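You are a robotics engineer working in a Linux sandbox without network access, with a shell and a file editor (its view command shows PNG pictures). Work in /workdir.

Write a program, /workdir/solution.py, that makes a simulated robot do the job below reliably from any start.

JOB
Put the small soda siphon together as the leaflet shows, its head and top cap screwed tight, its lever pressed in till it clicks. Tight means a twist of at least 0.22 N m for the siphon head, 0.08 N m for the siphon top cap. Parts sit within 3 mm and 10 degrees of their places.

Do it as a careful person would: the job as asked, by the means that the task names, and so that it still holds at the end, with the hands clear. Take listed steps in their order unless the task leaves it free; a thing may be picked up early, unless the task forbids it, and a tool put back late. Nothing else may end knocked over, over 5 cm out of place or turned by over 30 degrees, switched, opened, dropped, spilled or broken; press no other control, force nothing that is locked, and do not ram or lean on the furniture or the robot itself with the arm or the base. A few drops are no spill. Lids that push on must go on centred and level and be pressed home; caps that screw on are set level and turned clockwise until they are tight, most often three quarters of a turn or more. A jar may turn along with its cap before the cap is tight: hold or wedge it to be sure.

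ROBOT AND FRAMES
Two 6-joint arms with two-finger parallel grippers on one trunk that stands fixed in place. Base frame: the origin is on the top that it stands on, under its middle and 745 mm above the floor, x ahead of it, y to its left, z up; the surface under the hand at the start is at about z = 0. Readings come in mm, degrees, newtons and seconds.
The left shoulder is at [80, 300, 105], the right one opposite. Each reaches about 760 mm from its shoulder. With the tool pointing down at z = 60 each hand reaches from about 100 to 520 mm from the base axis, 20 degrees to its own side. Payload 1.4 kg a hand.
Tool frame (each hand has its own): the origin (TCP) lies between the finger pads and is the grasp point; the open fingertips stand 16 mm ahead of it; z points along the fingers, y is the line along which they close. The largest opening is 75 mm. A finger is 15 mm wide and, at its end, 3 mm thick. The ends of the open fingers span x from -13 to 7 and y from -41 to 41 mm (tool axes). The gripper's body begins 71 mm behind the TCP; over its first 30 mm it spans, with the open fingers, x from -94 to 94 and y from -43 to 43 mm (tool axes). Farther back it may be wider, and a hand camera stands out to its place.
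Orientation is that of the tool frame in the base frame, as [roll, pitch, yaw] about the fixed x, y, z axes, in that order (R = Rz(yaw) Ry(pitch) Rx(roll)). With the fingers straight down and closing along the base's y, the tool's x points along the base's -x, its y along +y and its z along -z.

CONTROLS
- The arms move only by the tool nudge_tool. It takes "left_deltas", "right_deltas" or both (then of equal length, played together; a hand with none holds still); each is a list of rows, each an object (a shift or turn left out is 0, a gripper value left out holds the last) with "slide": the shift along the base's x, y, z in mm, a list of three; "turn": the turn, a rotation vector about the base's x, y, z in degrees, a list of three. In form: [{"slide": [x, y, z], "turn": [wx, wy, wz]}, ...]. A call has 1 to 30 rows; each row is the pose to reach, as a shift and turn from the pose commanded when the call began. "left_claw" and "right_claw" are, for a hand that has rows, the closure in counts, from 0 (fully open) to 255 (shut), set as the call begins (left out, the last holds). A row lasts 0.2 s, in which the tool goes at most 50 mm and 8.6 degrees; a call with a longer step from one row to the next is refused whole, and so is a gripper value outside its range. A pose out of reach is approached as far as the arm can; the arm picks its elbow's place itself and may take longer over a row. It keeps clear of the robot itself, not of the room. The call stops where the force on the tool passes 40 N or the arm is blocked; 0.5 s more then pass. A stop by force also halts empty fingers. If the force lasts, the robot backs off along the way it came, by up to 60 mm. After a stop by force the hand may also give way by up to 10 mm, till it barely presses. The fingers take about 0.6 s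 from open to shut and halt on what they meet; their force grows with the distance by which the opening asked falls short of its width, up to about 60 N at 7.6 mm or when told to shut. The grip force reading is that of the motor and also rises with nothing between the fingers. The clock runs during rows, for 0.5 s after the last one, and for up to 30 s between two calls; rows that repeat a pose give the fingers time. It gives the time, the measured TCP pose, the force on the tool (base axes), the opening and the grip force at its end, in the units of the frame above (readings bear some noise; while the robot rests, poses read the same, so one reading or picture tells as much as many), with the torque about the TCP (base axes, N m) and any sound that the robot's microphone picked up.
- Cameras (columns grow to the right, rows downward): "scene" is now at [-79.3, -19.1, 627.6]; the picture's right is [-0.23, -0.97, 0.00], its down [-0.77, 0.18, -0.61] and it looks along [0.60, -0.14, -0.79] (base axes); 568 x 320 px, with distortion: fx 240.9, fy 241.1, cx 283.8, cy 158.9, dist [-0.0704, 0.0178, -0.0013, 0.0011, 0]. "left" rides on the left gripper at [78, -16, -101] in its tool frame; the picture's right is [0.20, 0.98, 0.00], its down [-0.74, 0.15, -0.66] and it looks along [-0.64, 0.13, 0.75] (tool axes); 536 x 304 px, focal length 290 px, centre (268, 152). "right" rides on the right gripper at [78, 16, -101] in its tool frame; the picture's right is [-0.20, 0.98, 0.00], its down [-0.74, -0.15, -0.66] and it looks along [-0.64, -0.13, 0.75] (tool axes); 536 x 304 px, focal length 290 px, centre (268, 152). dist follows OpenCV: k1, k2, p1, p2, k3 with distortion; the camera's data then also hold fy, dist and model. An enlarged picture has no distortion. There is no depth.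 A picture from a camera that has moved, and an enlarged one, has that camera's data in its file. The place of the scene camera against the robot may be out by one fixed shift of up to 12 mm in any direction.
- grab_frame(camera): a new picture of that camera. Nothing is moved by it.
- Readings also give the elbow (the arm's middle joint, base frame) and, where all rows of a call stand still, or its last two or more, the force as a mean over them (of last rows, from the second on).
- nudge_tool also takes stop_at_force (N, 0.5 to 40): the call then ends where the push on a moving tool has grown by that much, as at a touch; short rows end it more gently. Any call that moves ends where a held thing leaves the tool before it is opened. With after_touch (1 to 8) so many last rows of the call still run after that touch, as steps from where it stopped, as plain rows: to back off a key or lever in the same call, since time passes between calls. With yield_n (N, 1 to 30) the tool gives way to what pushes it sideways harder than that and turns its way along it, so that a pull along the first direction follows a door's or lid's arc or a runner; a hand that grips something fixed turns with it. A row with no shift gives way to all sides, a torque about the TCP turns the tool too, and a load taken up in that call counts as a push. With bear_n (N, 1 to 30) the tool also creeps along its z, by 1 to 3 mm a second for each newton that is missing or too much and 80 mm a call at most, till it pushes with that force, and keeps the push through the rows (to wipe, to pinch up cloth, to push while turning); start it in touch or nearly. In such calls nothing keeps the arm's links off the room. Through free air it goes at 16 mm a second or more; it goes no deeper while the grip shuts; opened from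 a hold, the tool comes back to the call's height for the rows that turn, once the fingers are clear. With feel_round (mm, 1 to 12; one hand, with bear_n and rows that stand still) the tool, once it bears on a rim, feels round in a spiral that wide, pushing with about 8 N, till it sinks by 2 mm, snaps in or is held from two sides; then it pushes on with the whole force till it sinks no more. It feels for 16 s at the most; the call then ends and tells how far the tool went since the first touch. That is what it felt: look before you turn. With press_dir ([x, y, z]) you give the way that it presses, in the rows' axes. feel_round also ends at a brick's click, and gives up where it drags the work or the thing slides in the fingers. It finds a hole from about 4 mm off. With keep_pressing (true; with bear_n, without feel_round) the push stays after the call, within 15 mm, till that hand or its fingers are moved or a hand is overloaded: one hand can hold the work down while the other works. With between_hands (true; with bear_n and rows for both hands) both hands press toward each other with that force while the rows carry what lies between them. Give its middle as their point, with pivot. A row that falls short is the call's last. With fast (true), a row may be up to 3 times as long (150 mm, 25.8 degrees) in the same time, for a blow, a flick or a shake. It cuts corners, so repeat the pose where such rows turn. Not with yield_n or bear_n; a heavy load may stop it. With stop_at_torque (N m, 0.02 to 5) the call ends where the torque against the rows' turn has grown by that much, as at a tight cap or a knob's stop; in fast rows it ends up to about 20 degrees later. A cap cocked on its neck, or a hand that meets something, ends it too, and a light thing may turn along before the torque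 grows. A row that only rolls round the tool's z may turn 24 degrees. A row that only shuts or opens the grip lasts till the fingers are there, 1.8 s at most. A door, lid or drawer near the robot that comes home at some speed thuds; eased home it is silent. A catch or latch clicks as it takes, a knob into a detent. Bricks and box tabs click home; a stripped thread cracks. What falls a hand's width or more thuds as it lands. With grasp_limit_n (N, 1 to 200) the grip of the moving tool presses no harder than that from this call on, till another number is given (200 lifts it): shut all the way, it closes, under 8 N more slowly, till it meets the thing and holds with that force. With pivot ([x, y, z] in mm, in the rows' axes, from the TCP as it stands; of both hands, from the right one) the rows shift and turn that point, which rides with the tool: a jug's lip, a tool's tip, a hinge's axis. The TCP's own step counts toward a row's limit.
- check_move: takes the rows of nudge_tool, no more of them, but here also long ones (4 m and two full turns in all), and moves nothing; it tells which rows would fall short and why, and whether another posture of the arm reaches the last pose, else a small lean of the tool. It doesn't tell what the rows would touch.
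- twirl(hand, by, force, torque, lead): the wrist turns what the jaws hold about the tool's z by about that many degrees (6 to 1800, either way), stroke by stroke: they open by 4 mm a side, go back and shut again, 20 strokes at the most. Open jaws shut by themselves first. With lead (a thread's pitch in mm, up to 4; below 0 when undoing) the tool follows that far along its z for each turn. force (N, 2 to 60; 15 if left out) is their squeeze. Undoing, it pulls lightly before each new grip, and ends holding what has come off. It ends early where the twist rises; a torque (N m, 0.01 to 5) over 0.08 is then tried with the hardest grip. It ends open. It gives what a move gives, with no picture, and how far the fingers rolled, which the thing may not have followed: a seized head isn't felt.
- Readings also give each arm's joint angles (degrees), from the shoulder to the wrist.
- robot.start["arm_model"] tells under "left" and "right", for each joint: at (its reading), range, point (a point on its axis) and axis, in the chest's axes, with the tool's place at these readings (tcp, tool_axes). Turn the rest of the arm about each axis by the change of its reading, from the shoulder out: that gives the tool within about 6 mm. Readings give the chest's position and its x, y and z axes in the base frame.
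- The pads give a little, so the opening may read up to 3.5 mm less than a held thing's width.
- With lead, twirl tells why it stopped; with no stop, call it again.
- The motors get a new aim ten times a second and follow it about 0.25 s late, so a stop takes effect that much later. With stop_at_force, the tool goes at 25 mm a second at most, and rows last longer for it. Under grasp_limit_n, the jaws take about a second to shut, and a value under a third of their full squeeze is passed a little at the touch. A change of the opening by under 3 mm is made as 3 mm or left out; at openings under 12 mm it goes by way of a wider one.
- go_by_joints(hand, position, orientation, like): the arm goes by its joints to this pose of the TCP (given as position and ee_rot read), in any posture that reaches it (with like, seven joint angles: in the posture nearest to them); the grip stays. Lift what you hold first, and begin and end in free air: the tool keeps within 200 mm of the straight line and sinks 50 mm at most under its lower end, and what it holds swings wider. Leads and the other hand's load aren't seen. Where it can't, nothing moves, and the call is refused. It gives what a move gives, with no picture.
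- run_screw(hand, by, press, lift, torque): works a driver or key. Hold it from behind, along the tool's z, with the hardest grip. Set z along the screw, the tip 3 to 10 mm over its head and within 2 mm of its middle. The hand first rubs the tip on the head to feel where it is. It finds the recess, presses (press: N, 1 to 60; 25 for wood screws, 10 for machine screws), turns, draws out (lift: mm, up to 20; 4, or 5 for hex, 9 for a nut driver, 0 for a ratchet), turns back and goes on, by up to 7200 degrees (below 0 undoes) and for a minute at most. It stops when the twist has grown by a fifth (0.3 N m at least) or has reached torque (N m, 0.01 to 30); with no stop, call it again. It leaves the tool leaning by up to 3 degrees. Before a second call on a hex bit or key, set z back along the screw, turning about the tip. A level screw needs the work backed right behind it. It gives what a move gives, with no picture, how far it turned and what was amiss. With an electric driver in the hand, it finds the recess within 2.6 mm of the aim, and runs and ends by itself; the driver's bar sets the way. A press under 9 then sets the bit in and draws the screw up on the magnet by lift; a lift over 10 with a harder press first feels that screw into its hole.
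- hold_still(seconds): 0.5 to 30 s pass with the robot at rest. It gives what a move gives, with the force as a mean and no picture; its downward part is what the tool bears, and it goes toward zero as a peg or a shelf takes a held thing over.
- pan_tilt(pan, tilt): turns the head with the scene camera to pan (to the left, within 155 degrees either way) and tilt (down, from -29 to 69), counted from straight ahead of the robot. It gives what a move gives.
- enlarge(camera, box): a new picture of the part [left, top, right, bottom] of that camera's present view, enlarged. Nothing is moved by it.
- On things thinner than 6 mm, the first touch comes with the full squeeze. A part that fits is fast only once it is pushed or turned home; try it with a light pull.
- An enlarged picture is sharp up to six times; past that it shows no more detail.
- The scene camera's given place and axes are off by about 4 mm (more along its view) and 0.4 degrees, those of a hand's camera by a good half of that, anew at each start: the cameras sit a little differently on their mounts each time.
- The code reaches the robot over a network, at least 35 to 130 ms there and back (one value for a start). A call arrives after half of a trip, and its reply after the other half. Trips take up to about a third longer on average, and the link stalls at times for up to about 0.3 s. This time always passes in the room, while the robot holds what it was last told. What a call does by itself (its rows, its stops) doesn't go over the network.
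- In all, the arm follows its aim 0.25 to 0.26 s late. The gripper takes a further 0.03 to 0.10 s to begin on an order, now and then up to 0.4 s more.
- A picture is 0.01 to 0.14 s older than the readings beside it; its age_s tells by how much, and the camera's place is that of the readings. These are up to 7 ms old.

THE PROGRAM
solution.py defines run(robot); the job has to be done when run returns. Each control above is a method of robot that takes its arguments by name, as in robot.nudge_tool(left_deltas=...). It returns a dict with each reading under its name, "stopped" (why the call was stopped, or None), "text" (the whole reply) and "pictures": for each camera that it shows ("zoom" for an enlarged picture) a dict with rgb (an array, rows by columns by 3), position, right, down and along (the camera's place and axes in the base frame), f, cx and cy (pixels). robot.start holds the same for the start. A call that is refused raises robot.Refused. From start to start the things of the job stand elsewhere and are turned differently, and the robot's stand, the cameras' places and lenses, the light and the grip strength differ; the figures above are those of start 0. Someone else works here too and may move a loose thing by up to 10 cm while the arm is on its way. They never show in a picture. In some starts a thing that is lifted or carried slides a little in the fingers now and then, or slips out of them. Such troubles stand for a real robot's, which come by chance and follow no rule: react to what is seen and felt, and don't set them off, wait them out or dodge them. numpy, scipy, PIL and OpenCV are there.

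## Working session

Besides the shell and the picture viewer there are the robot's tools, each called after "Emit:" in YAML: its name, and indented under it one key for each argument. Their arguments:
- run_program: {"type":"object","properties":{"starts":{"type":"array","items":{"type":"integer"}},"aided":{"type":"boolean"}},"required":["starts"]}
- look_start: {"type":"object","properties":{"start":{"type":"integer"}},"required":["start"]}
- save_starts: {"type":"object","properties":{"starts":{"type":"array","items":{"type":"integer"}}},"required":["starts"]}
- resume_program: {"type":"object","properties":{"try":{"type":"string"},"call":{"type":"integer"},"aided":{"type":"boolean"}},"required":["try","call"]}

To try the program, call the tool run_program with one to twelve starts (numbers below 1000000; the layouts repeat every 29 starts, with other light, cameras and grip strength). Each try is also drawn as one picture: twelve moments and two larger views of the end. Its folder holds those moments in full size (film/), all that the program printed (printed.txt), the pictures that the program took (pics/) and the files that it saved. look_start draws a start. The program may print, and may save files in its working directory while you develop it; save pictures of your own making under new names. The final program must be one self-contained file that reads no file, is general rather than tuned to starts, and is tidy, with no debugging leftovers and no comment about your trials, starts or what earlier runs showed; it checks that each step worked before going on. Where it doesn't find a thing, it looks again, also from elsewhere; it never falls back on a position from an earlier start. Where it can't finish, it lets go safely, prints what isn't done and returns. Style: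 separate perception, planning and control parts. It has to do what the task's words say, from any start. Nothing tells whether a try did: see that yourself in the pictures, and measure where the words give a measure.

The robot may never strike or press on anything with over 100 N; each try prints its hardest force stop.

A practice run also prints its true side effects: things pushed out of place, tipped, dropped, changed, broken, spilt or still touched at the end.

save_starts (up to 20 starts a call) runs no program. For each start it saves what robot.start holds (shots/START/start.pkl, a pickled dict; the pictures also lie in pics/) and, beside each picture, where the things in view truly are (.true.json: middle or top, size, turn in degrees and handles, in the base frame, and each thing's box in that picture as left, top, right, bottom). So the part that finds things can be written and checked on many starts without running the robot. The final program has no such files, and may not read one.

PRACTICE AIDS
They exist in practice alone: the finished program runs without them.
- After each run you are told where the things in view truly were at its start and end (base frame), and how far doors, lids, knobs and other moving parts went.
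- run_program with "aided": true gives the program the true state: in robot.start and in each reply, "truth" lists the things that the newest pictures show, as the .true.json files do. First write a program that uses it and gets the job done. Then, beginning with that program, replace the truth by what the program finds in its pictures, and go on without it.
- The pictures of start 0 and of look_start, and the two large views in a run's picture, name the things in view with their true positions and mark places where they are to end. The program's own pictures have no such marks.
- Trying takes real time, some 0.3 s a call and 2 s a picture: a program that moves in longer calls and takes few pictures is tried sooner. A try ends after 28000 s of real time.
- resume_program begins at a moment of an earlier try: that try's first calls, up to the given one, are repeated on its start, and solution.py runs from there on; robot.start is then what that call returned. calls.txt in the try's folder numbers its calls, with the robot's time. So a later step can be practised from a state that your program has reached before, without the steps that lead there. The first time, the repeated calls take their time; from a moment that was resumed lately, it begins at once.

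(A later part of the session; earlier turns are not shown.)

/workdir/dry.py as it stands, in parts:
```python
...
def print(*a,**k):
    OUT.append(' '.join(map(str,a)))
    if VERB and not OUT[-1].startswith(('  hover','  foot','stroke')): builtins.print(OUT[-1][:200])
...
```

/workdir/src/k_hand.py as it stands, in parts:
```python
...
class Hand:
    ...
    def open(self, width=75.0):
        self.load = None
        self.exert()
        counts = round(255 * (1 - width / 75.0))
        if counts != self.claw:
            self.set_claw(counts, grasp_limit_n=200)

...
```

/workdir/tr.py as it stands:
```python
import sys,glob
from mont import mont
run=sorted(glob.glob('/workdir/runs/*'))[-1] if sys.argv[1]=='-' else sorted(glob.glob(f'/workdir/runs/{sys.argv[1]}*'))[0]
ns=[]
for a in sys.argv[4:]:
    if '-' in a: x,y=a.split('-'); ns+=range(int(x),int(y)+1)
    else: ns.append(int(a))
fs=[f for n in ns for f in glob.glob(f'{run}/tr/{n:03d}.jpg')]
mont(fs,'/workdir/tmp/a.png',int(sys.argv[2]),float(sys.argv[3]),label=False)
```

View /workdir/tmp/a.png

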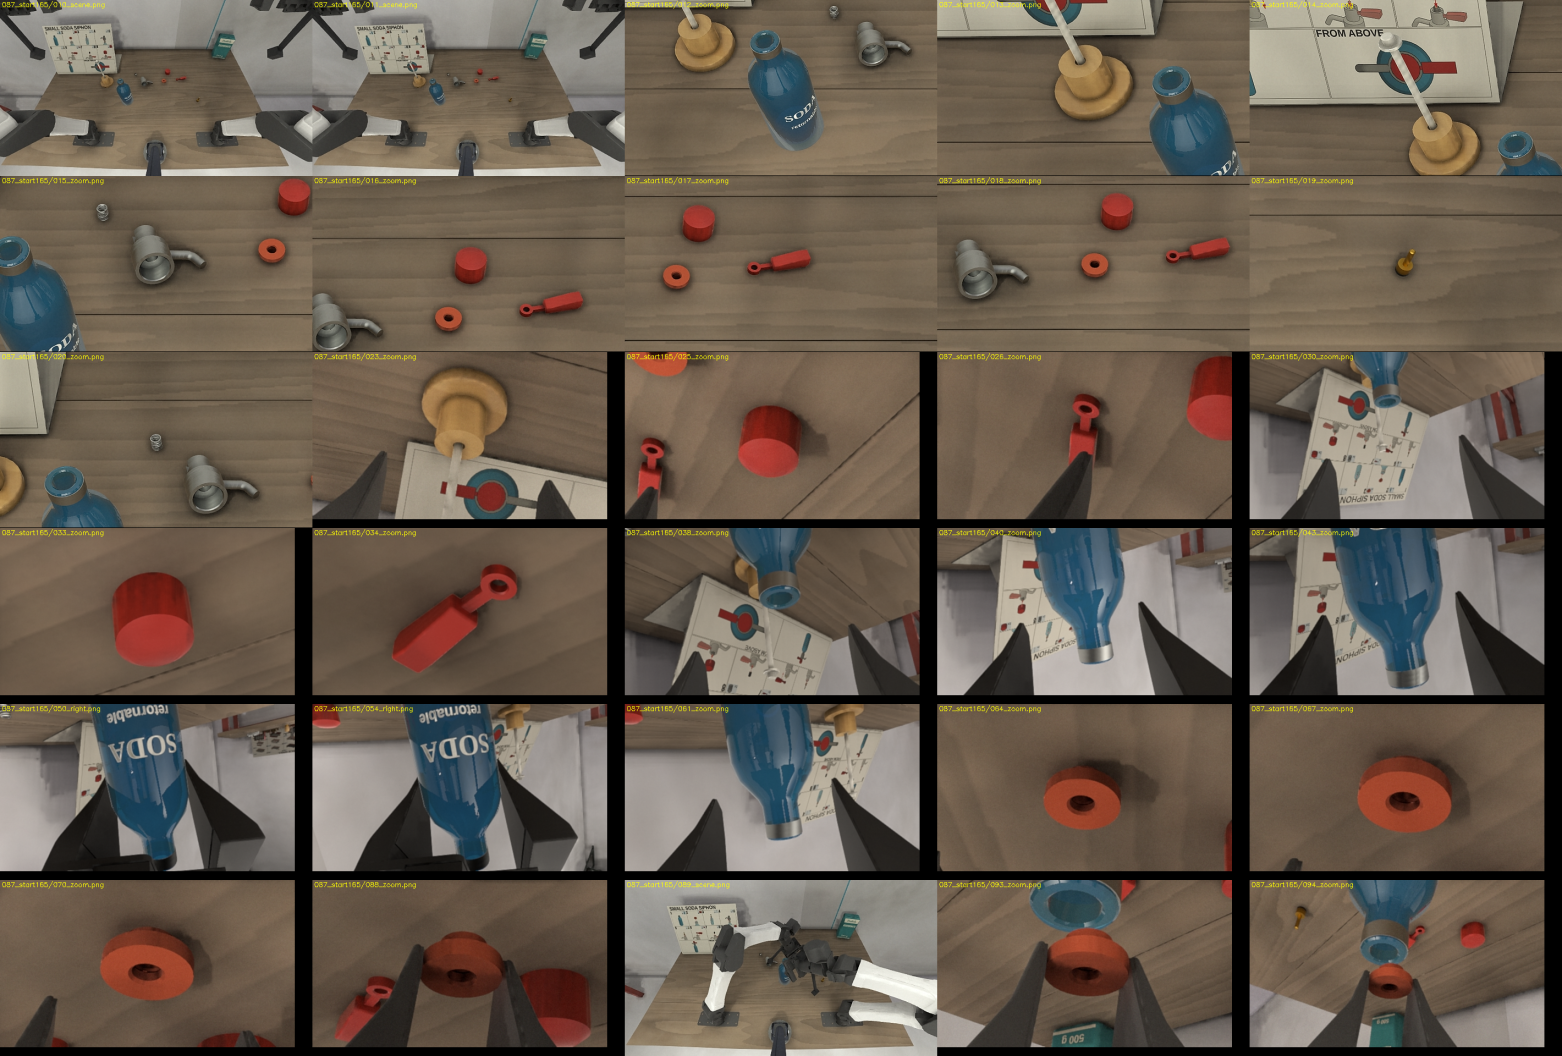

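Emit:
run_program:
  starts: [165]

```text
start 165: the program ran to its end; ended at 1876 s after 1361 calls; force stops 0; side effects: none; picture: runs/088_start165/film.png
truly, at the start (base frame, mm): small siphon bottle middle [273.0, 159.0, 93.0], turned -41.0 degrees; neck seal middle [410.0, -53.0, 6.0], turned 22.0 degrees; dip tube middle [402.0, 305.0, 100.0], turned -102.0 degrees; valve plunger middle [270.0, -241.0, 19.0], turned 26.0 degrees; valve spring middle [464.0, 130.0, 8.0], turned 53.0 degrees; siphon head middle [404.0, 56.0, 13.0], turned 100.0 degrees; siphon lever middle [431.0, -164.0, 7.0], turned -79.0 degrees; siphon top cap middle [482.0, -80.0, 14.0], turned 104.0 degrees; tube stand middle [403.0, 306.0, 25.0], turned -102.0 degrees; siphon leaflet middle [572.0, 466.0, 133.0], turned -89.0 degrees; bicarbonate box middle [655.0, -470.0, 85.0], turned -100.0 degrees
truly, at the end (base frame, mm): small siphon bottle middle [274.0, -26.0, 93.0], turned -54.0 degrees; neck seal middle [275.0, -26.0, 185.0], turned 24.0 degrees; dip tube middle [402.0, 305.0, 100.0], turned -102.0 degrees; valve plunger middle [270.0, -241.0, 19.0], turned 26.0 degrees; siphon head middle [404.0, 56.0, 13.0], turned 100.0 degrees; siphon lever middle [431.0, -164.0, 7.0], turned -79.0 degrees; siphon top cap middle [482.0, -80.0, 14.0], turned 104.0 degrees
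Trouble: the tube is not where it was
Trouble: there is no way to grip the tube
Trouble: the tube cannot be found
Trouble: there is no way to grip the tube
Trouble: there is no way to grip the tube
Trouble: the tube cannot be found
Trouble: the tube cannot be found
Trouble: the tube cannot be found
Trouble: the tube cannot be found
Trouble: the tube cannot be found
Trouble: the tube cannot be found
Trouble: there is no way to grip the tube
Not done: put the tube in place; put the head in place; screw the head tight; put the plunger in place; put th
```

```bash
cd /workdir && awk '/STEP 3/{f=1} f' runs/088_start165/out.txt | cut -c1-170 | head -120; grep -n "tube" runs/088_start165/out.txt | head -5
```

```text
===== STEP 3 put the tube in place: call 113 clock 137.1 real 70 cpu 16
  # 41 sight tube 0.32 n142 [399.48 306.54  11.97] axis [ 0. -0.]
Trouble: the tube is not where it was
  gone ['tube']
  # examine coloured 0.85 bare 1.00
  # 42 examine tube m0.71 0.71 n156 [397.72 305.67  12.06] axis [ 0.54 -0.27]
  # examine coloured 0.42 bare 1.00
  # 43 examine tube m0.34 0.47 n78 [398.1  308.47  12.05] axis [ 0.36 -0.72]
  # examine coloured 0.23 bare 0.12
  # 44 examine tube m0.07 0.43 n45 [525.27 192.35   3.47] axis [-3.59 57.12]
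  # 45 sight tube 0.34 n122 [398.95 307.06  12.23] axis [ 0. -0.]
  # examine coloured 0.42 bare 1.00
  # 46 examine tube m0.20 0.46 n78 [398.36 308.33  11.98] axis [ 0.32 -0.66]
  # examine coloured 0.73 bare 1.00
  # 47 examine tube m0.29 0.49 n107 [394.38 297.28  11.81] axis [ 0.26 -0.25]
  # examine coloured 0.47 bare 1.00
  # 48 examine tube m0.22 0.48 n84 [399.01 309.26  12.07] axis [ 0.24 -0.95]
  # examine coloured 0.18 bare 0.02
  # 49 examine tube m0.05 0.38 n46 [381.49 282.05   3.86] axis [52.98 21.69]
  # 50 sight tube 0.31 n122 [400.02 306.63  11.72] axis [ 0. -0.]
  # examine coloured 0.85 bare 1.00
  # 51 examine tube m0.25 0.70 n162 [397.53 305.54  12.13] axis [ 0.55 -0.24]
  # examine coloured 0.42 bare 1.00
  # 52 examine tube m0.13 0.50 n78 [397.96 307.25  11.99] axis [ 0.4  -0.66]
  # examine coloured 0.18 bare 0.08
  # 53 examine tube m0.06 0.42 n42 [524.42 190.73   3.47] axis [-3.12 57.15]
  # 54 sight tube 0.26 n144 [399.44 305.98  12.31] axis [ 0.   -0.01]
  # examine coloured 0.00 bare 1.00
  # 55 examine tube m0.00 0.00 n0 [399.21 311.27  12.  ] axis [-0. -0.]
  # examine coloured 0.00 bare 1.00
  # 56 examine tube m0.00 0.00 n0 [399.21 311.27  12.  ] axis [-0. -0.]
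  # examine coloured 1.00 bare 0.51
  # 57 examine tube m0.19 0.33 n177 [ 590.95 -584.39    4.35] axis [-57.2    2.66]
  # examine coloured 0.00 bare 1.00
  # 58 examine tube m0.00 0.00 n0 [399.21 311.27  12.  ] axis [-0. -0.]
  # examine coloured 0.00 bare 1.00
  # 59 examine tube m0.00 0.00 n0 [399.21 311.27  12.  ] axis [-0. -0.]
  # examine coloured 0.00 bare 1.00
  # 60 examine tube m0.00 0.00 n0 [399.21 311.27  12.  ] axis [-0. -0.]
  # examine coloured 1.00 bare 0.01
  # 61 examine tube m0.12 0.40 n26 [ 317.2  -181.02    3.71] axis [ 45.89 -34.21]
  # examine coloured 0.00 bare 1.00
  # 62 examine tube m0.00 0.00 n0 [399.21 311.27  12.  ] axis [-0. -0.]
  # examine coloured 0.49 bare 0.54
  # 63 examine tube m0.18 0.38 n77 [ -56.99 -657.7     3.83] axis [ 2.41 57.2 ]
  # examine coloured 0.85 bare 1.00
  # 64 examine tube m0.13 0.59 n268 [401.27 310.99  12.44] axis [ 0.56 -2.19]
  # examine coloured 0.00 bare 0.98
  # 65 examine tube m0.16 0.53 n34 [301.42 -33.8    3.6 ] axis [ 49.41 -28.9 ]
  # examine coloured 0.00 bare 1.00
  # 66 examine tube m0.00 0.00 n0 [399.21 311.27  12.  ] axis [-0. -0.]
  # examine coloured 0.00 bare 0.24
  # 67 examine tube m0.05 0.50 n32 [714.82 240.86   3.91] axis [ -3.98 -57.11]
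  # examine coloured 0.11 bare 0.81
  # 68 examine tube m0.18 0.47 n55 [509.66 160.6    3.7 ] axis [-3.29 57.15]
  # examine coloured 0.56 bare 0.63
  # 69 examine tube m0.17 0.28 n69 [ 323.81 -162.78    3.78] axis [-40.9  -40.05]
  # examine coloured 0.00 bare 1.00
  # 70 examine tube m0.00 0.00 n0 [399.21 311.27  12.  ] axis [-0. -0.]
  # examine coloured 0.75 bare 0.84
  # 71 examine tube m0.33 0.33 n63 [  96.49 -395.86    3.74] axis [-57.22  -1.6 ]
  # examine coloured 0.00 bare 1.00
  # 72 examine tube m0.00 0.00 n0 [399.21 311.27  12.  ] axis [-0. -0.]
  # examine coloured 0.00 bare 0.77
  # 73 examine tube m0.03 0.09 n80 [  24.96 -499.19    3.75] axis [-25.19  51.4 ]
  # 74 sight tube 0.11 n56 [ 111.81 -413.89    3.93] axis [-56.12  11.32]
  # examine coloured 0.75 bare 1.00
  # 75 examine tube m0.13 0.60 n156 [393.37 307.59  11.86] axis [ 0.96 -0.43]
  # examine coloured 0.00 bare 1.00
  # 76 examine tube m0.00 0.00 n0 [399.21 311.27  12.  ] axis [-0. -0.]
  # examine coloured 0.00 bare 1.00
  # 77 examine tube m0.00 0.00 n0 [399.21 311.27  12.  ] axis [-0. -0.]
  # examine coloured 0.41 bare 0.82
  # 78 examine tube m0.28 0.41 n172 [ 330.31 -168.32    4.31] axis [ -2.63 -57.2 ]
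  # examine coloured 0.00 bare 1.00
  # 79 examine tube m0.00 0.00 n0 [399.21 311.27  12.  ] axis [-0. -0.]
  # examine coloured 0.00 bare 1.00
  # 80 examine tube m0.10 0.34 n138 [ 334.86 -344.21    3.74] axis [-1.44 57.22]
  # 81 sight tube 0.35 n195 [ 334.42 -172.64    8.34] axis [ -1.03 -57.28]
  # examine coloured 0.77 bare 1.00
  # 82 examine tube m0.13 0.60 n154 [398.58 299.04  11.69] axis [0.1  0.02]
  # examine coloured 0.86 bare 0.00
  # 83 examine tube m0.17 0.55 n41 [449.24 716.9    3.59] axis [-56.93  -5.96]
  # examine coloured 0.00 bare 1.00
  # 84 examine tube m0.00 0.00 n0 [399.21 311.27  12.  ] axis [-0. -0.]
  # examine coloured 1.00 bare 0.79
  # 85 examine tube m0.27 0.29 n82 [ 722.04 -226.61    3.77] axis [ 1.15 57.23]
  # examine coloured 0.15 bare 0.88
  # 86 examine tube m0.18 0.41 n93 [ 532.85 -151.54    3.76] axis [ -2.48 -57.19]
Trouble: there is no way to grip the tube
  gone ['tube']
  # examine coloured 1.00 bare 1.00
  # 87 examine tube m0.14 0.66 n98 [405.82 310.77  12.08] axis [ 0.48 -0.24]
  # examine coloured 0.77 bare 1.00
  # 88 examine tube m0.13 0.60 n156 [397.92 297.63  11.73] axis [0.17 0.19]
  # examine coloured 0.87 bare 0.00
  # 89 examine tube m0.17 0.58 n41 [448.83 716.89   3.61] axis [-56.88  -6.41]
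  # examine coloured 0.00 bare 1.00
  # 90 examine tube m0.00 0.00 n0 [399.21 311.27  12.  ] axis [-0. -0.]
  # examine coloured 0.11 bare 0.89
  # 91 examine tube m0.17 0.41 n89 [ 533.65 -155.98    3.78] axis [ -2.46 -57.19]
  # examine coloured 0.86 bare 1.00
  # 92 examine tube m0.15 0.70 n162 [397.48 305.51  12.1 ] axis [ 0.59 -0.23]
  # examine coloured 0.85 bare 1.00
  # 93 examine tube m0.15 0.71 n160 [397.79 305.72  12.06] axis [ 0.51 -0.28]
  # examine coloured 0.86 bare 1.00
  # 94 examine tube m0.15 0.71 n162 [397.66 305.61  12.13] axis [ 0.51 -0.27]
  # examine coloured 0.86 bare 1.00
  # 95 examine tube m0.16 0.72 n158 [398.11 305.91  12.08] axis [ 0.39 -0.35]
  # examine coloured 0.85 bare 1.00
  # 96 examine tube m0.15 0.71 n162 [397.67 305.64  12.12] axis [ 0.51 -0.28]
  # examine coloured 0.85 bare 1.00
  # 97 examine tube m0.15 0.70 n162 [397.33 305.41  12.11] axis [ 0.63 -0.2 ]
  # examine coloured 0.85 bare 1.00
  # 98 examine tube m0.15 0.71 n161 [397.56 305.55  12.15] axis [ 0.54 -0.25]
  # examine coloured 0.00 bare 1.00
  # 99 examine tube m0.00 0.00 n0 [399.21 311.27  12.  ] axis [-0. -0.]
  # examine coloured 0.00 bare 1.00
  # 100 examine tube m0.00 0.00 n0 [399.21 311.27  12.  ] axis [-0. -0.]
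  # examine coloured 1.00 bare 0.48
9:  # 5 examine tube m0.70 0.70 n156 [386.16 301.6   11.94] axis [ 0.3  -0.41]
76:===== STEP 3 put the tube in place: call 113 clock 137.1 real 70 cpu 16
77:  # 41 sight tube 0.32 n142 [399.48 306.54  11.97] axis [ 0. -0.]
78:Trouble: the tube is not where it was
79:  gone ['tube']
```

```bash
cd /workdir && python3 tr.py 088_start165 2 0.95 41 42 43 45 47 54; cat src/d_vision.py; cat src/f_scene.py | sed -n 1,170p
```

```text
# =====================================================================================
# Perception: fitting shapes to the edges in pictures
# =====================================================================================

TONES = np.array([[0.3, 0.5, 0.2], [1.1, -1.1, 0.0], [0.65, 0.65, -1.3]], np.float32).T
TINTS = np.array([[1, 0, -1], [-0.5, 1, -0.5]], np.float32).T
CIRCLE = np.array([direction(angle) for angle in range(0, 360, 30)])


class View:
    """A picture with its camera. The camera's frame has x to the right, y down and z along the view."""

    def __init__(self, picture, frame=None):
        self.rgb = np.ascontiguousarray(picture['rgb'])
        self.frame = self.given_frame(picture) if frame is None else frame
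        self.f = np.array([picture['f'], picture.get('fy', picture['f'])], float)
        self.centre = np.array([picture['cx'], picture['cy']], float) - 0.5
        self.dist = np.array(picture['dist'], float) if picture.get('dist') is not None else None
        self.size = np.array(self.rgb.shape[1::-1])
        self.covers = []
        self._tone = {}

    @staticmethod
    def given_frame(picture):
        u, _, vt = np.linalg.svd(np.array([picture['right'], picture['down'], picture['along']], float).T)
        return pose(picture['position'], u @ vt)

    @property
    def eye(self):
        return self.frame[:3, 3]

    def project(self, points):
        p = (np.asarray(points, float) - self.eye) @ self.frame[:3, :3]
        xy = p[..., :2] / np.maximum(p[..., 2:], 1.0)
        if self.dist is not None:
            k1, k2, p1, p2, k3 = self.dist
            x, y = xy[..., 0], xy[..., 1]
            r2 = np.minimum(x * x + y * y, 4.0)
            scale = 1 + r2 * (k1 + r2 * (k2 + r2 * k3))
            xy = np.stack([x * scale + 2 * p1 * x * y + p2 * (r2 + 2 * x * x),
                           y * scale + p1 * (r2 + 2 * y * y) + 2 * p2 * x * y], -1)
        return xy * self.f + self.centre

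    def ray(self, pixel):
        xy = (np.asarray(pixel, float) - self.centre) / self.f
        if self.dist is not None:
            xy = cv2.undistortPoints(xy.reshape(1, 1, 2), np.eye(3), self.dist).ravel()
        return unit(self.frame[:3, :3] @ np.append(xy, 1.0))

    def on_level(self, pixel, height):
        d = self.ray(pixel)
        return self.eye + d * (height - self.eye[2]) / min(d[2], -1e-3)

    def depth(self, point):
        return float((point - self.eye) @ self.frame[:3, 2])

    def scale(self, point):
        """Pixels to the millimetre."""
        return self.f[0] / max(self.depth(point), 20.0)

    def holds(self, pixels, border=3):
        return np.all((pixels >= border) & (pixels <= self.size - 1 - border), -1)

    def smooth(self, blur):
        if blur not in self._tone:
            self._tone[blur] = cv2.GaussianBlur(self.rgb.astype(np.float32), (0, 0), blur) + 25.0
        return self._tone[blur]

    def tone(self, blur):
        """Brightness and two colour differences, all relative, so that the exposure matters little."""
        return np.log(self.smooth(blur)) @ TONES

    def tints(self, blur):
        """How warm and how green each pixel is."""
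        return np.log(self.smooth(blur) - 15) @ TINTS

    def sample(self, picture, points):
        """A picture's values, in this view, at some points."""
        pixels = self.project(points).astype(np.float32)
        values = cv2.remap(picture, pixels if pixels.ndim == 3 else pixels[None], None, cv2.INTER_LINEAR)
        return values if pixels.ndim == 3 else values[0]

    def shadow(self, balls, grow):
        """The pixels that some balls cover, grown by so many millimetres."""
        mask = np.zeros(self.size[::-1], np.uint8)
        for ball in balls:
            if self.depth(ball[:3]) > ball[3] and angle_between(ball[:3] - self.eye, self.frame[:3, 2]) < 62:
                rim = self.project(ball[:3] + (ball[3] + grow) * CIRCLE @ align(EZ, ball[:3] - self.eye).T)
                cv2.fillConvexPoly(mask, np.round(rim).astype(np.int32), 1)
        return mask > 0


class Edges:
    """The edges of a shape that one view should show."""

    def __init__(self, view, shape, T, spacing=5.0, covers=()):
        step = max(spacing / view.scale(apply(T, shape.middle)), 0.25)
        points, tangents, weights = shape.edges(apply(inv(T), view.eye), step)
        world = apply(T, points)
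        keep = view.holds(view.project(world)) & ((world - view.eye) @ view.frame[:3, 2] > 5)
        for cover, where in list(covers) + view.covers:
            back = inv(where)
            if keep.any():
                keep[keep] = ~cover.hides(apply(back, world[keep]), apply(back, view.eye))
        self.view, self.points, self.tangents, self.weights = view, points[keep], tangents[keep], weights[keep]

    def __len__(self):
        return len(self.points)

    def pixels(self, T):
        """Where the edge points lie in the picture, and the normals there."""
        at = self.view.project(apply(T, self.points))
        along = self.view.project(apply(T, self.points + 0.05 * self.tangents)) - at
        along /= np.maximum(np.linalg.norm(along, axis=1)[:, None], 1e-9)
        return at, np.c_[-along[:, 1], along[:, 0]]

    def search(self, T, reach):
        """Along each normal: the offset of the likeliest edge in the picture, and how clear that edge is."""
        at, normals = self.pixels(T)
        steps = np.arange(-math.ceil(reach) - 1.0, math.ceil(reach) + 1.01, 0.5)
        picture = self.view.smooth(0.8 if reach < 5 else 1.2)
        profile = 0
        for slide in (-2.0, 0.0, 2.0):
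            beside = at + slide * np.c_[normals[:, 1], -normals[:, 0]]
            grid = beside[:, None] + steps[None, :, None] * normals[:, None]
            profile = profile + cv2.remap(picture, grid.astype(np.float32), None, cv2.INTER_LINEAR,
                                          borderMode=cv2.BORDER_REPLICATE) / 3
        slope = np.linalg.norm(((profile[:, 2:] - profile[:, :-2]) / profile.mean(1, keepdims=True)) @ TONES, axis=2)
        peak = (slope[:, 1:-1] >= slope[:, :-2]) & (slope[:, 1:-1] > slope[:, 2:])
        clear = slope[:, 1:-1] ** 2 / (slope[:, 1:-1] ** 2 + 0.035 ** 2)
        best = np.argmax(peak * np.sqrt(slope[:, 1:-1]) * clear * np.exp(-(steps[2:-2] / reach) ** 2), 1)
        i = np.arange(len(at))
        a, b, c = slope[i, best], slope[i, best + 1], slope[i, best + 2]
        offset = steps[2:-2][best] + 0.25 * np.clip((a - c) / np.minimum(a - 2 * b + c, -1e-9), -1, 1)
        return at + offset[:, None] * normals, normals, clear[i, best] * peak[i, best]


class Fit:
    """A fitted pose, with the share of its edges that were found and its covariance (shift, turn)."""

    def __init__(self, T, score=0.0, count=0, covariance=None):
        self.T, self.score, self.count = T, score, count
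        self.covariance = np.eye(6) * 1e4 if covariance is None else covariance

    @property
    def position(self):
        return self.T[:3, 3]

    @property
    def axis(self):
        return self.T[:3, 2]


def stiffness(shift=10.0, lean=5.0, spin=10.0, axis=EZ, rise=None):
    """The weight of a guess at a pose, from its spread across and along an axis."""
    along = np.outer(axis, axis)
    across = np.eye(3) - along
    K = np.zeros((6, 6))
    K[:3, :3] = across / shift ** 2 + along / (shift if rise is None else rise) ** 2
    K[3:, 3:] = across / lean ** 2 + along / spin ** 2
    return K


def refine(views, shape, start, guess=None, K=None, reaches=(8, 5, 3, 2, 1.5), covers=()):
    """Move a shape till its edges lie on those of the pictures. The guess, with its weight K, steadies it."""
    T = start.copy()
    guess = start if guess is None else guess
    K = stiffness() if K is None else K
    H = K
    for reach in reaches:
        edges = [e for e in (Edges(v, shape, T, covers=covers) for v in views) if len(e) > 3]
        if not edges:
            return Fit(T)
        for _ in range(2):
            marks = [e.search(T, reach) for e in edges]
            for _ in range(3):
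                middle = apply(T, shape.middle)
                H = K.copy()
                g = K @ np.r_[apply(guess, shape.middle) - middle, rotvec(guess[:3, :3] @ T[:3, :3].T)]
                for e, (target, normals, clear) in zip(edges, marks):
                    world = apply(T, e.points)
                    at = e.view.project(world)
                    miss = ((target - at) * normals).sum(1)
                    moves = [e.view.project(world + 0.01 * d) - at for d in np.eye(3)]
                    push = np.stack([(move * normals).sum(1) * 100 for move in moves], 1)
                    J = np.c_[push, np.radians(np.cross(world - middle, push))]
                    spread = 0.3 * reach
                    w = e.weights * clear / (1 + (miss / spread) ** 2) ** 2 / (spread + 0.5) ** 2
                    H += (J.T * w) @ J
                    g += J.T @ (w * miss)
                step = np.linalg.solve(H, g)
                T = shifted(turned(T, rot(step[3:]), middle), step[:3])
    score, count = judge(views, shape, T, covers)
    return Fit(T, score, count, np.linalg.inv(H))


def judge(views, shape, T, covers=()):
    """The share of a shape's edges that the pictures show in their places, and the number looked for."""
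    found = total = 0.0
    for e in (Edges(v, shape, T, covers=covers) for v in views):
        if len(e):
            target, normals, clear = e.search(T, 3.0)
            miss = ((target - e.pixels(T)[0]) * normals).sum(1)
            found += float((e.weights * clear * np.exp(-(miss / 1.3) ** 2)).sum())
            total += float(e.weights.sum())
    return found / max(total, 8.0), total


def direction_maps(view, shrink):
    """For eight directions: how much like an edge across that direction each pixel of the shrunk picture is."""
    key = ('directions', shrink)
    if key not in view._tone:
        tone = cv2.resize(view.tone(0.8 if shrink < 2 else 1.2), None, fx=1 / shrink, fy=1 / shrink,
                          interpolation=cv2.INTER_AREA)
        gx, gy = (cv2.Sobel(tone, cv2.CV_32F, *d, scale=1 / 8) for d in ((1, 0), (0, 1)))
        xx, yy, xy = (gx * gx).sum(2), (gy * gy).sum(2), (gx * gy).sum(2)
        maps = []
        for a in np.arange(8) * np.pi / 8:
            across = (xx - yy) * math.cos(2 * a) + 2 * xy * math.sin(2 * a)
            likeness = np.maximum(across / (xx + yy + 0.035 ** 2), 0) ** 1.5
            widened = cv2.dilate(likeness.astype(np.float32), np.ones((2, 2), np.uint8))
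            maps.append(cv2.GaussianBlur(widened, (0, 0), 0.8))
        view._tone[key] = maps
    return view._tone[key]


def slide_search(view, shape, T, reach, shrink=2, covers=(), keep=2):
    """Slide a shape's edges over the picture by up to reach millimetres; gives the best (score, pose) pairs."""
    edges = Edges(view, shape, T, spacing=3.0 * shrink, covers=covers)
    if len(edges) < 8:
        return []
    middle = apply(T, shape.middle)
    n = min(int(reach * view.scale(middle) / shrink) + 1, 150)
    maps = [cv2.copyMakeBorder(m, n + 1, n + 1, n + 1, n + 1, cv2.BORDER_CONSTANT, value=0.15)
            for m in direction_maps(view, shrink)]
    at, normals = edges.pixels(T)
    bins = np.round(np.arctan2(normals[:, 1], normals[:, 0]) * 8 / np.pi).astype(int) % 8
    total = np.zeros((2 * n + 1, 2 * n + 1), np.float32)
    for (x, y), b, w in zip(np.round((at + 0.5) / shrink).astype(int), bins, edges.weights):
        total += np.float32(w) * maps[b][y + 1:y + 2 * n + 2, x + 1:x + 2 * n + 2]
    total /= edges.weights.sum()
    found = []
    for _ in range(keep):
        y, x = np.unravel_index(np.argmax(total), total.shape)
        ray = view.ray(view.project(middle) + shrink * np.array([x - n, y - n]))
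        found.append((float(total[y, x]), shifted(T, view.eye + ray * norm(middle - view.eye) - middle)))
        total[max(y - 3, 0):y + 4, max(x - 3, 0):x + 4] = 0
    return found


def locate(views, shape, guesses, reach, K, covers=(), tries=4, shrink=2):
    """Find a shape near any of the guessed poses. The first view is searched, and all of them fit it."""
    starts = [(score, T, guess) for guess in guesses
              for score, T in slide_search(views[0], shape, guess, reach, shrink, covers)]
    starts.sort(key=lambda s: -s[0])
    fits = [refine(views, shape, T, guess, K, covers=covers) for _, T, guess in starts[:tries]]
    return max(fits, key=lambda f: f.score, default=Fit(guesses[0]))


def spin_search(views, shape, T):
    """Turn a shape about its z. Gives the best fit if no other turn comes near it, or else None."""
    def glimpse(view, T):
        shrink = int(np.clip(round(0.8 * view.scale(apply(T, shape.middle))), 2, 5))
        edges = Edges(view, shape, T, spacing=2.0 * shrink)
        if not len(edges):
            return 0.0
        at, normals = edges.pixels(T)
        x, y = (at / shrink).astype(int).T
        bins = np.round(np.arctan2(normals[:, 1], normals[:, 0]) * 8 / np.pi).astype(int) % 8
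        return float(edges.weights @ (np.array(direction_maps(view, shrink))[bins, y, x] - 0.25))

    def evidence(fit):
        return fit.count * (fit.score - 0.3)

    poses = [T @ pose(rotation=rot_z(turn)) for turn in range(0, 360, 2)]
    glimpses = np.array([sum(glimpse(view, T) for view in views) for T in poses])
    peaks = np.flatnonzero(glimpses == ndimage.maximum_filter1d(glimpses, 15, mode='wrap'))
    fits = [refine(views, shape, poses[k], K=stiffness(0.15, 0.3, 4)) for k in peaks[np.argsort(-glimpses[peaks])[:4]]]
    best, second = sorted(fits + [Fit(T)], key=evidence, reverse=True)[:2]
    print('   spin', [(round(heading(f.T[:3, 0]), 1), round(evidence(f)), round(f.score, 2), round(float(f.covariance[5, 5]) ** 0.5, 2)) for f in fits])  # dev
    return best if evidence(best) > 5 + 1.5 * max(evidence(second), 0) else None


# =====================================================================================
# Perception: what is known of the table and the things on it
# =====================================================================================

def disc(radius):
    return cv2.getStructuringElement(cv2.MORPH_ELLIPSE, (2 * radius + 1, 2 * radius + 1))


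class Ground:
    """A map of the table. What is neither bare top nor beyond an open edge counts as clutter of some height."""

    CELL, CORNER, SIZE = 5.0, np.array([-300.0, -900.0]), (290, 370)
    CLUTTER_HEIGHT = 300.0

    def __init__(self):
        cells = np.stack(np.meshgrid(*map(np.arange, self.SIZE), indexing='ij'), -1)
        self.points = np.dstack([self.CORNER + self.CELL * cells, np.zeros(self.SIZE)])
        self.ahead = (np.abs(self.points[..., 0] - 270) < 130) & (np.abs(self.points[..., 1]) < 200)
        self.bare = np.zeros(self.SIZE, bool)
        self.inset, self.room, self.walls = None, None, []

    def lookup(self, grid, points):
        cells = np.moveaxis((np.asarray(points)[..., :2] - self.CORNER) / self.CELL, -1, 0)
        return ndimage.map_coordinates(grid, cells.reshape(2, -1), order=1, mode='nearest').reshape(cells.shape[1:])

    def distance(self, p):
        return np.maximum(self.lookup(self.room, p), p[..., 2] - self.CLUTTER_HEIGHT)

    def _signed(self, mask):
        return self.CELL * (ndimage.distance_transform_edt(mask) - ndimage.distance_transform_edt(~mask))

    def learn(self, view):
        """Add the bare top that a wide view shows, and find the table's edges."""
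        seen = view.holds(view.project(self.points))
        warmth = view.sample(view.tints(0.8), self.points)[..., 0]
        warm = seen & (warmth > np.median(warmth[seen & self.ahead]) - 0.12)
        labels, _ = ndimage.label(cv2.morphologyEx(warm.astype(np.uint8), cv2.MORPH_OPEN, disc(3)))
        self.bare |= labels == 1 + np.argmax(np.bincount(labels[self.ahead], minlength=2)[1:])
        closed = cv2.morphologyEx(self.bare.astype(np.uint8), cv2.MORPH_CLOSE, disc(10))
        free = self.bare | (cv2.erode(closed, disc(5)) > 0) | (self.points[..., 0] < 40)
        for base in ARM_BASE.values():
            free |= np.linalg.norm(self.points[..., :2] - base[:2], axis=2) < 120
        self.walls, hull = [], cv2.convexHull(np.argwhere(self.bare).astype(np.int32))
        for plane, shade in self._edges(hull, np.where(seen, view.sample(view.tone(0.8), self.points)[..., 0], np.nan)):
            if shade < -0.22:
                self.walls.append(plane)
            else:
                free |= self.points @ plane[:3] + plane[3] < 25
        free = cv2.morphologyEx(free.astype(np.uint8), cv2.MORPH_CLOSE, disc(5)) > 0
        top = cv2.fillConvexPoly(np.zeros(self.SIZE, np.uint8), hull[..., ::-1].copy(), 1) > 0
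        self.room, self.inset = self._signed(free), self._signed(np.pad((top & free)[1:-1, 1:-1], 1))

    def _edges(self, hull, brightness):
        """The table's long straight edges as planes that face inward, each with the shade beyond it: a wall's sign."""
        hull = cv2.approxPolyDP(hull, 2.5, True)[:, 0]
        corners = np.c_[self.CORNER + self.CELL * hull, np.zeros(len(hull))]
        for a, b in zip(corners, np.roll(corners, 1, 0)):
            inward = unit(cross(EZ, b - a))
            inward *= np.sign(inward @ (corners.mean(0) - a))
            points = a + _spaced(norm(b - a), 10)[:, None] * (b - a)
            points = points[self.lookup(self.bare.astype(float), points + 20 * inward) > 0.5]
            shade = self.lookup(brightness, points - 15 * inward) - self.lookup(brightness, points - 70 * inward)
            if np.isfinite(shade).sum() >= 28:
                yield np.append(inward, -inward @ a), np.nanmedian(shade)


class Thing:
    """A thing as last seen: its pose T on the table, or in_hand in the tool's frame, and how far off that may be.
    It is dim while a find awaits a close look, suspect if it may be gone, and tumbled if it may lie any way up.
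    While it is lost, the arms still keep clear of its former pose."""

    def __init__(self, body):
        self.body, self.name, self.shape, self.part = body, body.name, body.shape, PARTS.get(body.name)
        self.T = self.former = self.in_hand = self.landmark = self.scene_ray = None
        self.doubt, self.decoys = 0.0, []
        self.dim = self.suspect = self.tumbled = self.oriented = False

    @property
    def standing(self):
        return self.T[2, 2] > 0.98

    @property
    def centre(self):
        return apply(self.T, self.body.centre)

    def place(self, T, doubt):
        self.T, self.doubt, self.former, self.scene_ray, self.suspect = T, doubt, None, None, False

    def lose(self):
        if self.dim and self.T is not None:
            self.decoys.append(self.centre)
        else:
            self.former = self.T
        self.T = self.landmark = self.scene_ray = None
        self.shape, self.suspect, self.oriented, self.tumbled = self.body.shape, False, False, True


def settled(body, T):
    """T laid on the table in the nearest of the body's resting poses."""
    if body.round:
        rest = min(body.rests, key=lambda rest: abs(rest[2, 2] - T[2, 2]))
        up = rest[2, :3] if abs(rest[2, 2]) > 0.99 else rot_z(heading(T[2, :3]) - heading(rest[2, :3])) @ rest[2, :3]
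    else:
        rest = max(body.rests, key=lambda rest: rest[2, :3] @ T[2, :3])
        up = rest[2, :3]
    centre = apply(T, body.centre)
    return shifted(turned(T, align(T[:3, :3] @ up, EZ), centre), EZ * (apply(rest, body.centre) - centre)[2])


class World:
    """The table, the things, and the parts that have been fitted, each with its pose on the bottle."""

    def __init__(self):
        self.ground = Ground()
        self.things = {name: Thing(body) for name, body in BODIES.items()}
        self.bottle = self.things['bottle']
        self.fitted = {}

    def loose(self):
        return [thing for thing in self.things.values() if thing.T is not None and thing.name not in self.fitted]

    def obstacles(self, ignore=()):
        """The balls of each thing on the table, lost ones too, with a margin for the doubt about its place."""
        poses = [(thing, thing.former if thing.T is None else thing.T)
                 for thing in self.things.values() if thing.name not in ignore]
        return [(moved_balls(T, self.own_balls(thing)), thing.doubt / 3) for thing, T in poses if T is not None]

    def supposing(self, name, T):
        """A copy to plan in, with one thing elsewhere."""
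        twin = copy.copy(self)
        twin.things = {key: copy.copy(thing) for key, thing in self.things.items()}
        twin.bottle = twin.things['bottle']
        twin.things[name].place(T, 2.0)
        return twin

    def fit(self, thing, T):
        """Take down that a part sits on the siphon at about a pose. The bottle's own x follows the spout."""
        if thing.name == 'head':
            self.bottle.T = pose(self.bottle.T[:3, 3], rot_z(heading(T[:3, 0])))
        thing.T = thing.former = thing.landmark = thing.scene_ray = None
        spin = 180 if thing.name == 'lever' else heading(T[:3, 0]) - heading(self.bottle.T[:3, 0])
        self.fitted[thing.name] = pose((0, 0, max(T[2, 3], thing.part.seat)), rot_z(spin))

    def unfit(self, thing):
        del self.fitted[thing.name]
        thing.lose()

    def members(self):
        return {'bottle': np.eye(4), **self.fitted}

    def siphon_shape(self, without=None):
        """The siphon as it looks now, with only those edges whose places are certain."""
        hidden = [without] + [name for cover, names in COVERED.items() if cover in self.fitted for name in names]
        shown = {name: T for name, T in self.members().items() if name not in hidden}
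        covers = [(SHAPES[hull], shown.pop(name)) for name, hull in WITH_PLAY.items() if name in shown]
        members = [(SHAPES['hub' if name == 'head' and not self.bottle.oriented else name], T)
                   for name, T in shown.items()]
        top = max(T[2, 3] + BODIES[name].balls[:, 2].max() for name, T in shown.items() if name != 'plunger')
        return Group(members, covers, (0, 0, top - 3))

    def own_balls(self, thing):
        """The balls that cover a thing, in its own frame. The bottle has those of its parts, too."""
        if thing is self.bottle:
            return np.vstack([moved_balls(T, BODIES[name].balls) for name, T in self.members().items()])
        return thing.body.balls

    def balls_of(self, thing):
        return moved_balls(thing.T, self.own_balls(thing))
```

View /workdir/tmp/a.png

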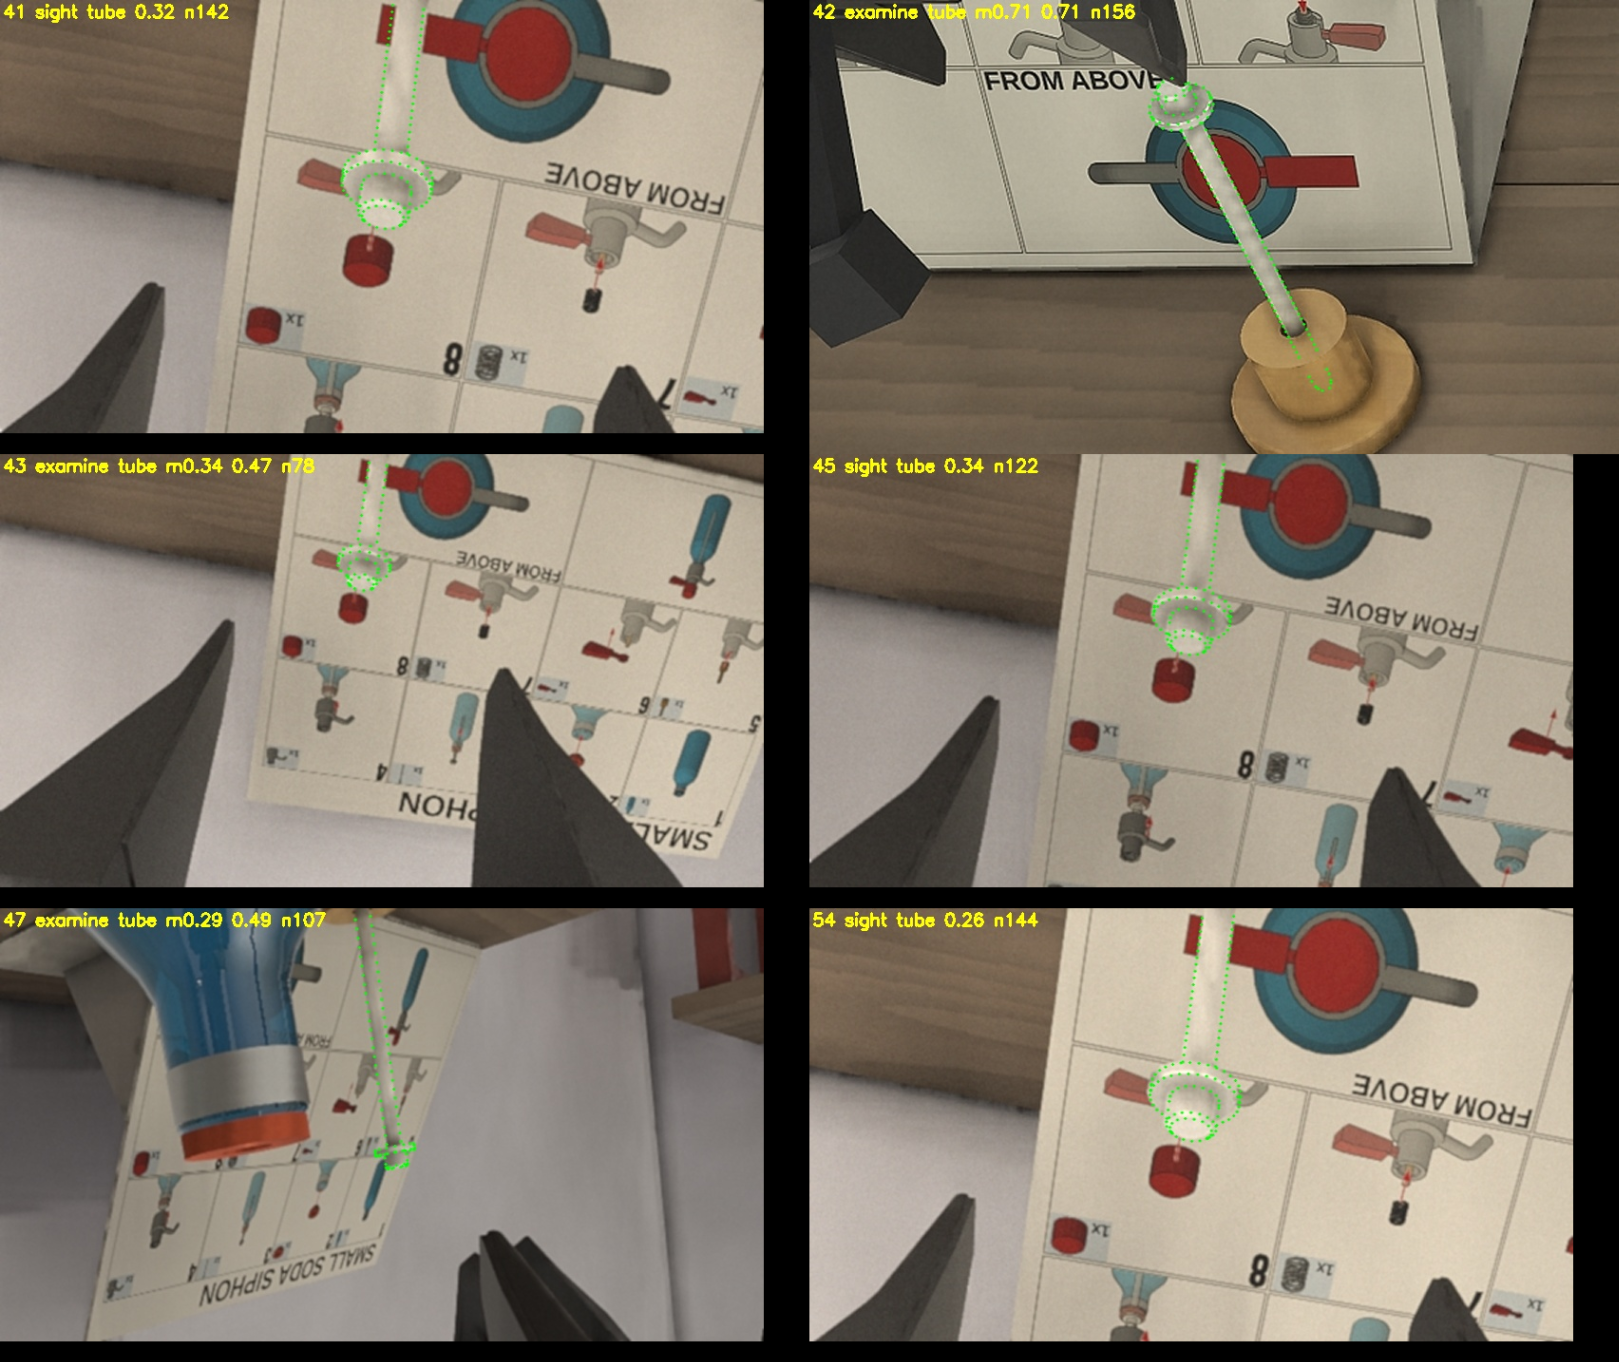

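```bash
cd /workdir && cat > sc.py <<'E'
import glob,re,collections,numpy as np,sys
D=collections.defaultdict(list)
for f in sorted(glob.glob('runs/0[789][0-9]*/out.txt')):
    r=f.split('/')[1]
    if r<sys.argv[1] or r.startswith('088'): continue
    for l in open(f):
        m=re.match(r'  # (\d+) ([a-z]+ ?[a-z]*?) (?:m[\d.]+ )?([\d.]+) n(\d+)',l)
        if m: D[m.group(2)].append((float(m.group(3)),r,int(m.group(1))))
for k in sorted(D):
    v=np.array([a[0] for a in D[k]])
    print(k.ljust(18),len(v),np.percentile(v,[0,1,2,5,10,25,50]).round(2))
for k in sys.argv[2:]:
    print(k,sorted(D[k])[:30])
E
python3 sc.py 074 'sight tube' 'sight spring'; ls runs | cut -c1-3 | sort -u | tail -15 | tr '\n' ' '; ls -d runs/*/tr | wc -l; df -h /workdir | tail -1
```

```text
examine bottle     85 [0.27 0.28 0.36 0.48 0.51 0.58 0.67]
examine cap        87 [0.44 0.61 0.65 0.69 0.75 0.82 0.86]
examine head       128 [0.12 0.2  0.22 0.25 0.29 0.57 0.69]
examine lever      98 [0.21 0.22 0.25 0.48 0.57 0.72 0.75]
examine plunger    84 [0.68 0.68 0.69 0.71 0.73 0.8  0.82]
examine seal       105 [0.3  0.68 0.72 0.76 0.78 0.81 0.83]
examine spring     131 [0.06 0.08 0.09 0.11 0.13 0.36 0.55]
examine stand      78 [0.34 0.39 0.41 0.42 0.44 0.46 0.48]
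examine tube       90 [0.   0.   0.   0.18 0.28 0.67 0.72]
inspect bottle     79 [0.31 0.35 0.46 0.58 0.6  0.64 0.67]
inspect cap        167 [0.58 0.62 0.64 0.65 0.67 0.69 0.72]
inspect head       234 [0.26 0.39 0.52 0.58 0.63 0.68 0.73]
inspect lever      191 [0.5  0.53 0.54 0.56 0.57 0.6  0.65]
inspect plunger    158 [0.45 0.53 0.58 0.61 0.62 0.63 0.65]
inspect seal       181 [0.26 0.32 0.46 0.54 0.57 0.61 0.71]
inspect spring     148 [0.46 0.47 0.49 0.52 0.53 0.56 0.6 ]
inspect tube       176 [0.6  0.62 0.63 0.64 0.66 0.7  0.75]
mount              156 [0.81 0.82 0.83 0.85 0.86 0.89 0.91]
seated cap         153 [0.41 0.47 0.49 0.58 0.63 0.67 0.7 ]
seated head        157 [0.37 0.41 0.45 0.48 0.52 0.62 0.71]
seated lever       77 [0.32 0.43 0.49 0.52 0.53 0.55 0.57]
seated plunger     82 [0.03 0.07 0.09 0.3  0.57 0.62 0.65]
seated seal        87 [0.35 0.4  0.42 0.48 0.53 0.72 0.78]
seated spring      79 [0.28 0.3  0.32 0.34 0.5  0.53 0.58]
seated tube        87 [0.28 0.3  0.35 0.4  0.45 0.5  0.55]
sight bottle       1816 [0.39 0.52 0.54 0.59 0.62 0.67 0.71]
sight cap          277 [0.18 0.53 0.55 0.59 0.62 0.67 0.74]
sight head         393 [0.13 0.53 0.57 0.63 0.65 0.7  0.74]
sight lever        322 [0.01 0.1  0.48 0.55 0.59 0.63 0.7 ]
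sight plunger      268 [0.14 0.55 0.57 0.59 0.61 0.63 0.7 ]
sight seal         310 [0.02 0.06 0.19 0.79 0.82 0.84 0.86]
sight spring       244 [0.02 0.06 0.41 0.47 0.5  0.55 0.58]
sight stand        145 [0.4  0.4  0.42 0.43 0.44 0.46 0.48]
sight tube         235 [0.05 0.39 0.4  0.46 0.52 0.58 0.65]
single             2950 [0.36 0.47 0.5  0.53 0.57 0.64 0.72]
siphon left        2035 [0.   0.   0.   0.47 0.51 0.58 0.65]
siphon right       1604 [0.   0.41 0.5  0.56 0.58 0.62 0.69]
siphon scene       448 [0.37 0.51 0.54 0.58 0.66 0.71 0.74]
sight tube [(0.05, '074_start38', 70), (0.36, '076_start49', 40), (0.39, '076_start50', 50), (0.4, '076_start60', 35), (0.4, '082_start120', 38), (0.4, '085_start142', 33), (0.41, '082_start113', 34), (0.42, '078_start79', 33), (0.42, '081_start107', 44), (0.44, '080_start91', 48), (0.44, '081_start99', 45), (0.45, '078_start75', 53), (0.46, '081_start100', 43), (0.47, '081_start108', 33), (0.48, '078_start78', 41), (0.5, '085_start137', 34), (0.51, '076_start43', 41), (0.51, '081_start100', 44), (0.51, '081_start101', 41), (0.52, '078_start75', 51), (0.52, '078_start76', 41), (0.52, '078_start79', 34), (0.52, '078_start84', 57), (0.52, '085_start136', 40), (0.53, '078_start75', 52), (0.53, '081_start103', 39), (0.53, '085_start135', 36), (0.53, '085_start136', 42), (0.53, '085_start137', 35), (0.54, '076_start60', 36)]
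sight spring [(0.02, '076_start55', 134), (0.05, '080_start98', 131), (0.06, '076_start43', 133), (0.06, '080_start96', 149), (0.14, '078_start84', 16), (0.45, '076_start38', 147), (0.45, '078_start83', 132), (0.45, '078_start83', 133), (0.45, '080_start90', 147), (0.45, '081_start99', 166), (0.46, '084_start125', 143), (0.47, '076_start50', 139), (0.47, '084_start125', 142), (0.48, '075_start38', 212), (0.48, '080_start90', 146), (0.49, '080_start89', 118), (0.49, '080_start97', 141), (0.49, '081_start109', 136), (0.49, '082_start118', 129), (0.5, '075_start38', 213), (0.5, '076_start38', 146), (0.5, '078_start77', 134), (0.5, '080_start88', 122), (0.5, '080_start89', 117), (0.5, '080_start96', 158), (0.5, '082_start118', 128), (0.5, '085_start141', 144), (0.5, '085_start144', 129), (0.51, '074_start38', 246), (0.51, '076_start49', 130)]
074 075 076 077 078 079 080 081 082 083 084 085 086 087 088 172
/dev/vda        252G   33G   50G  40% /
```

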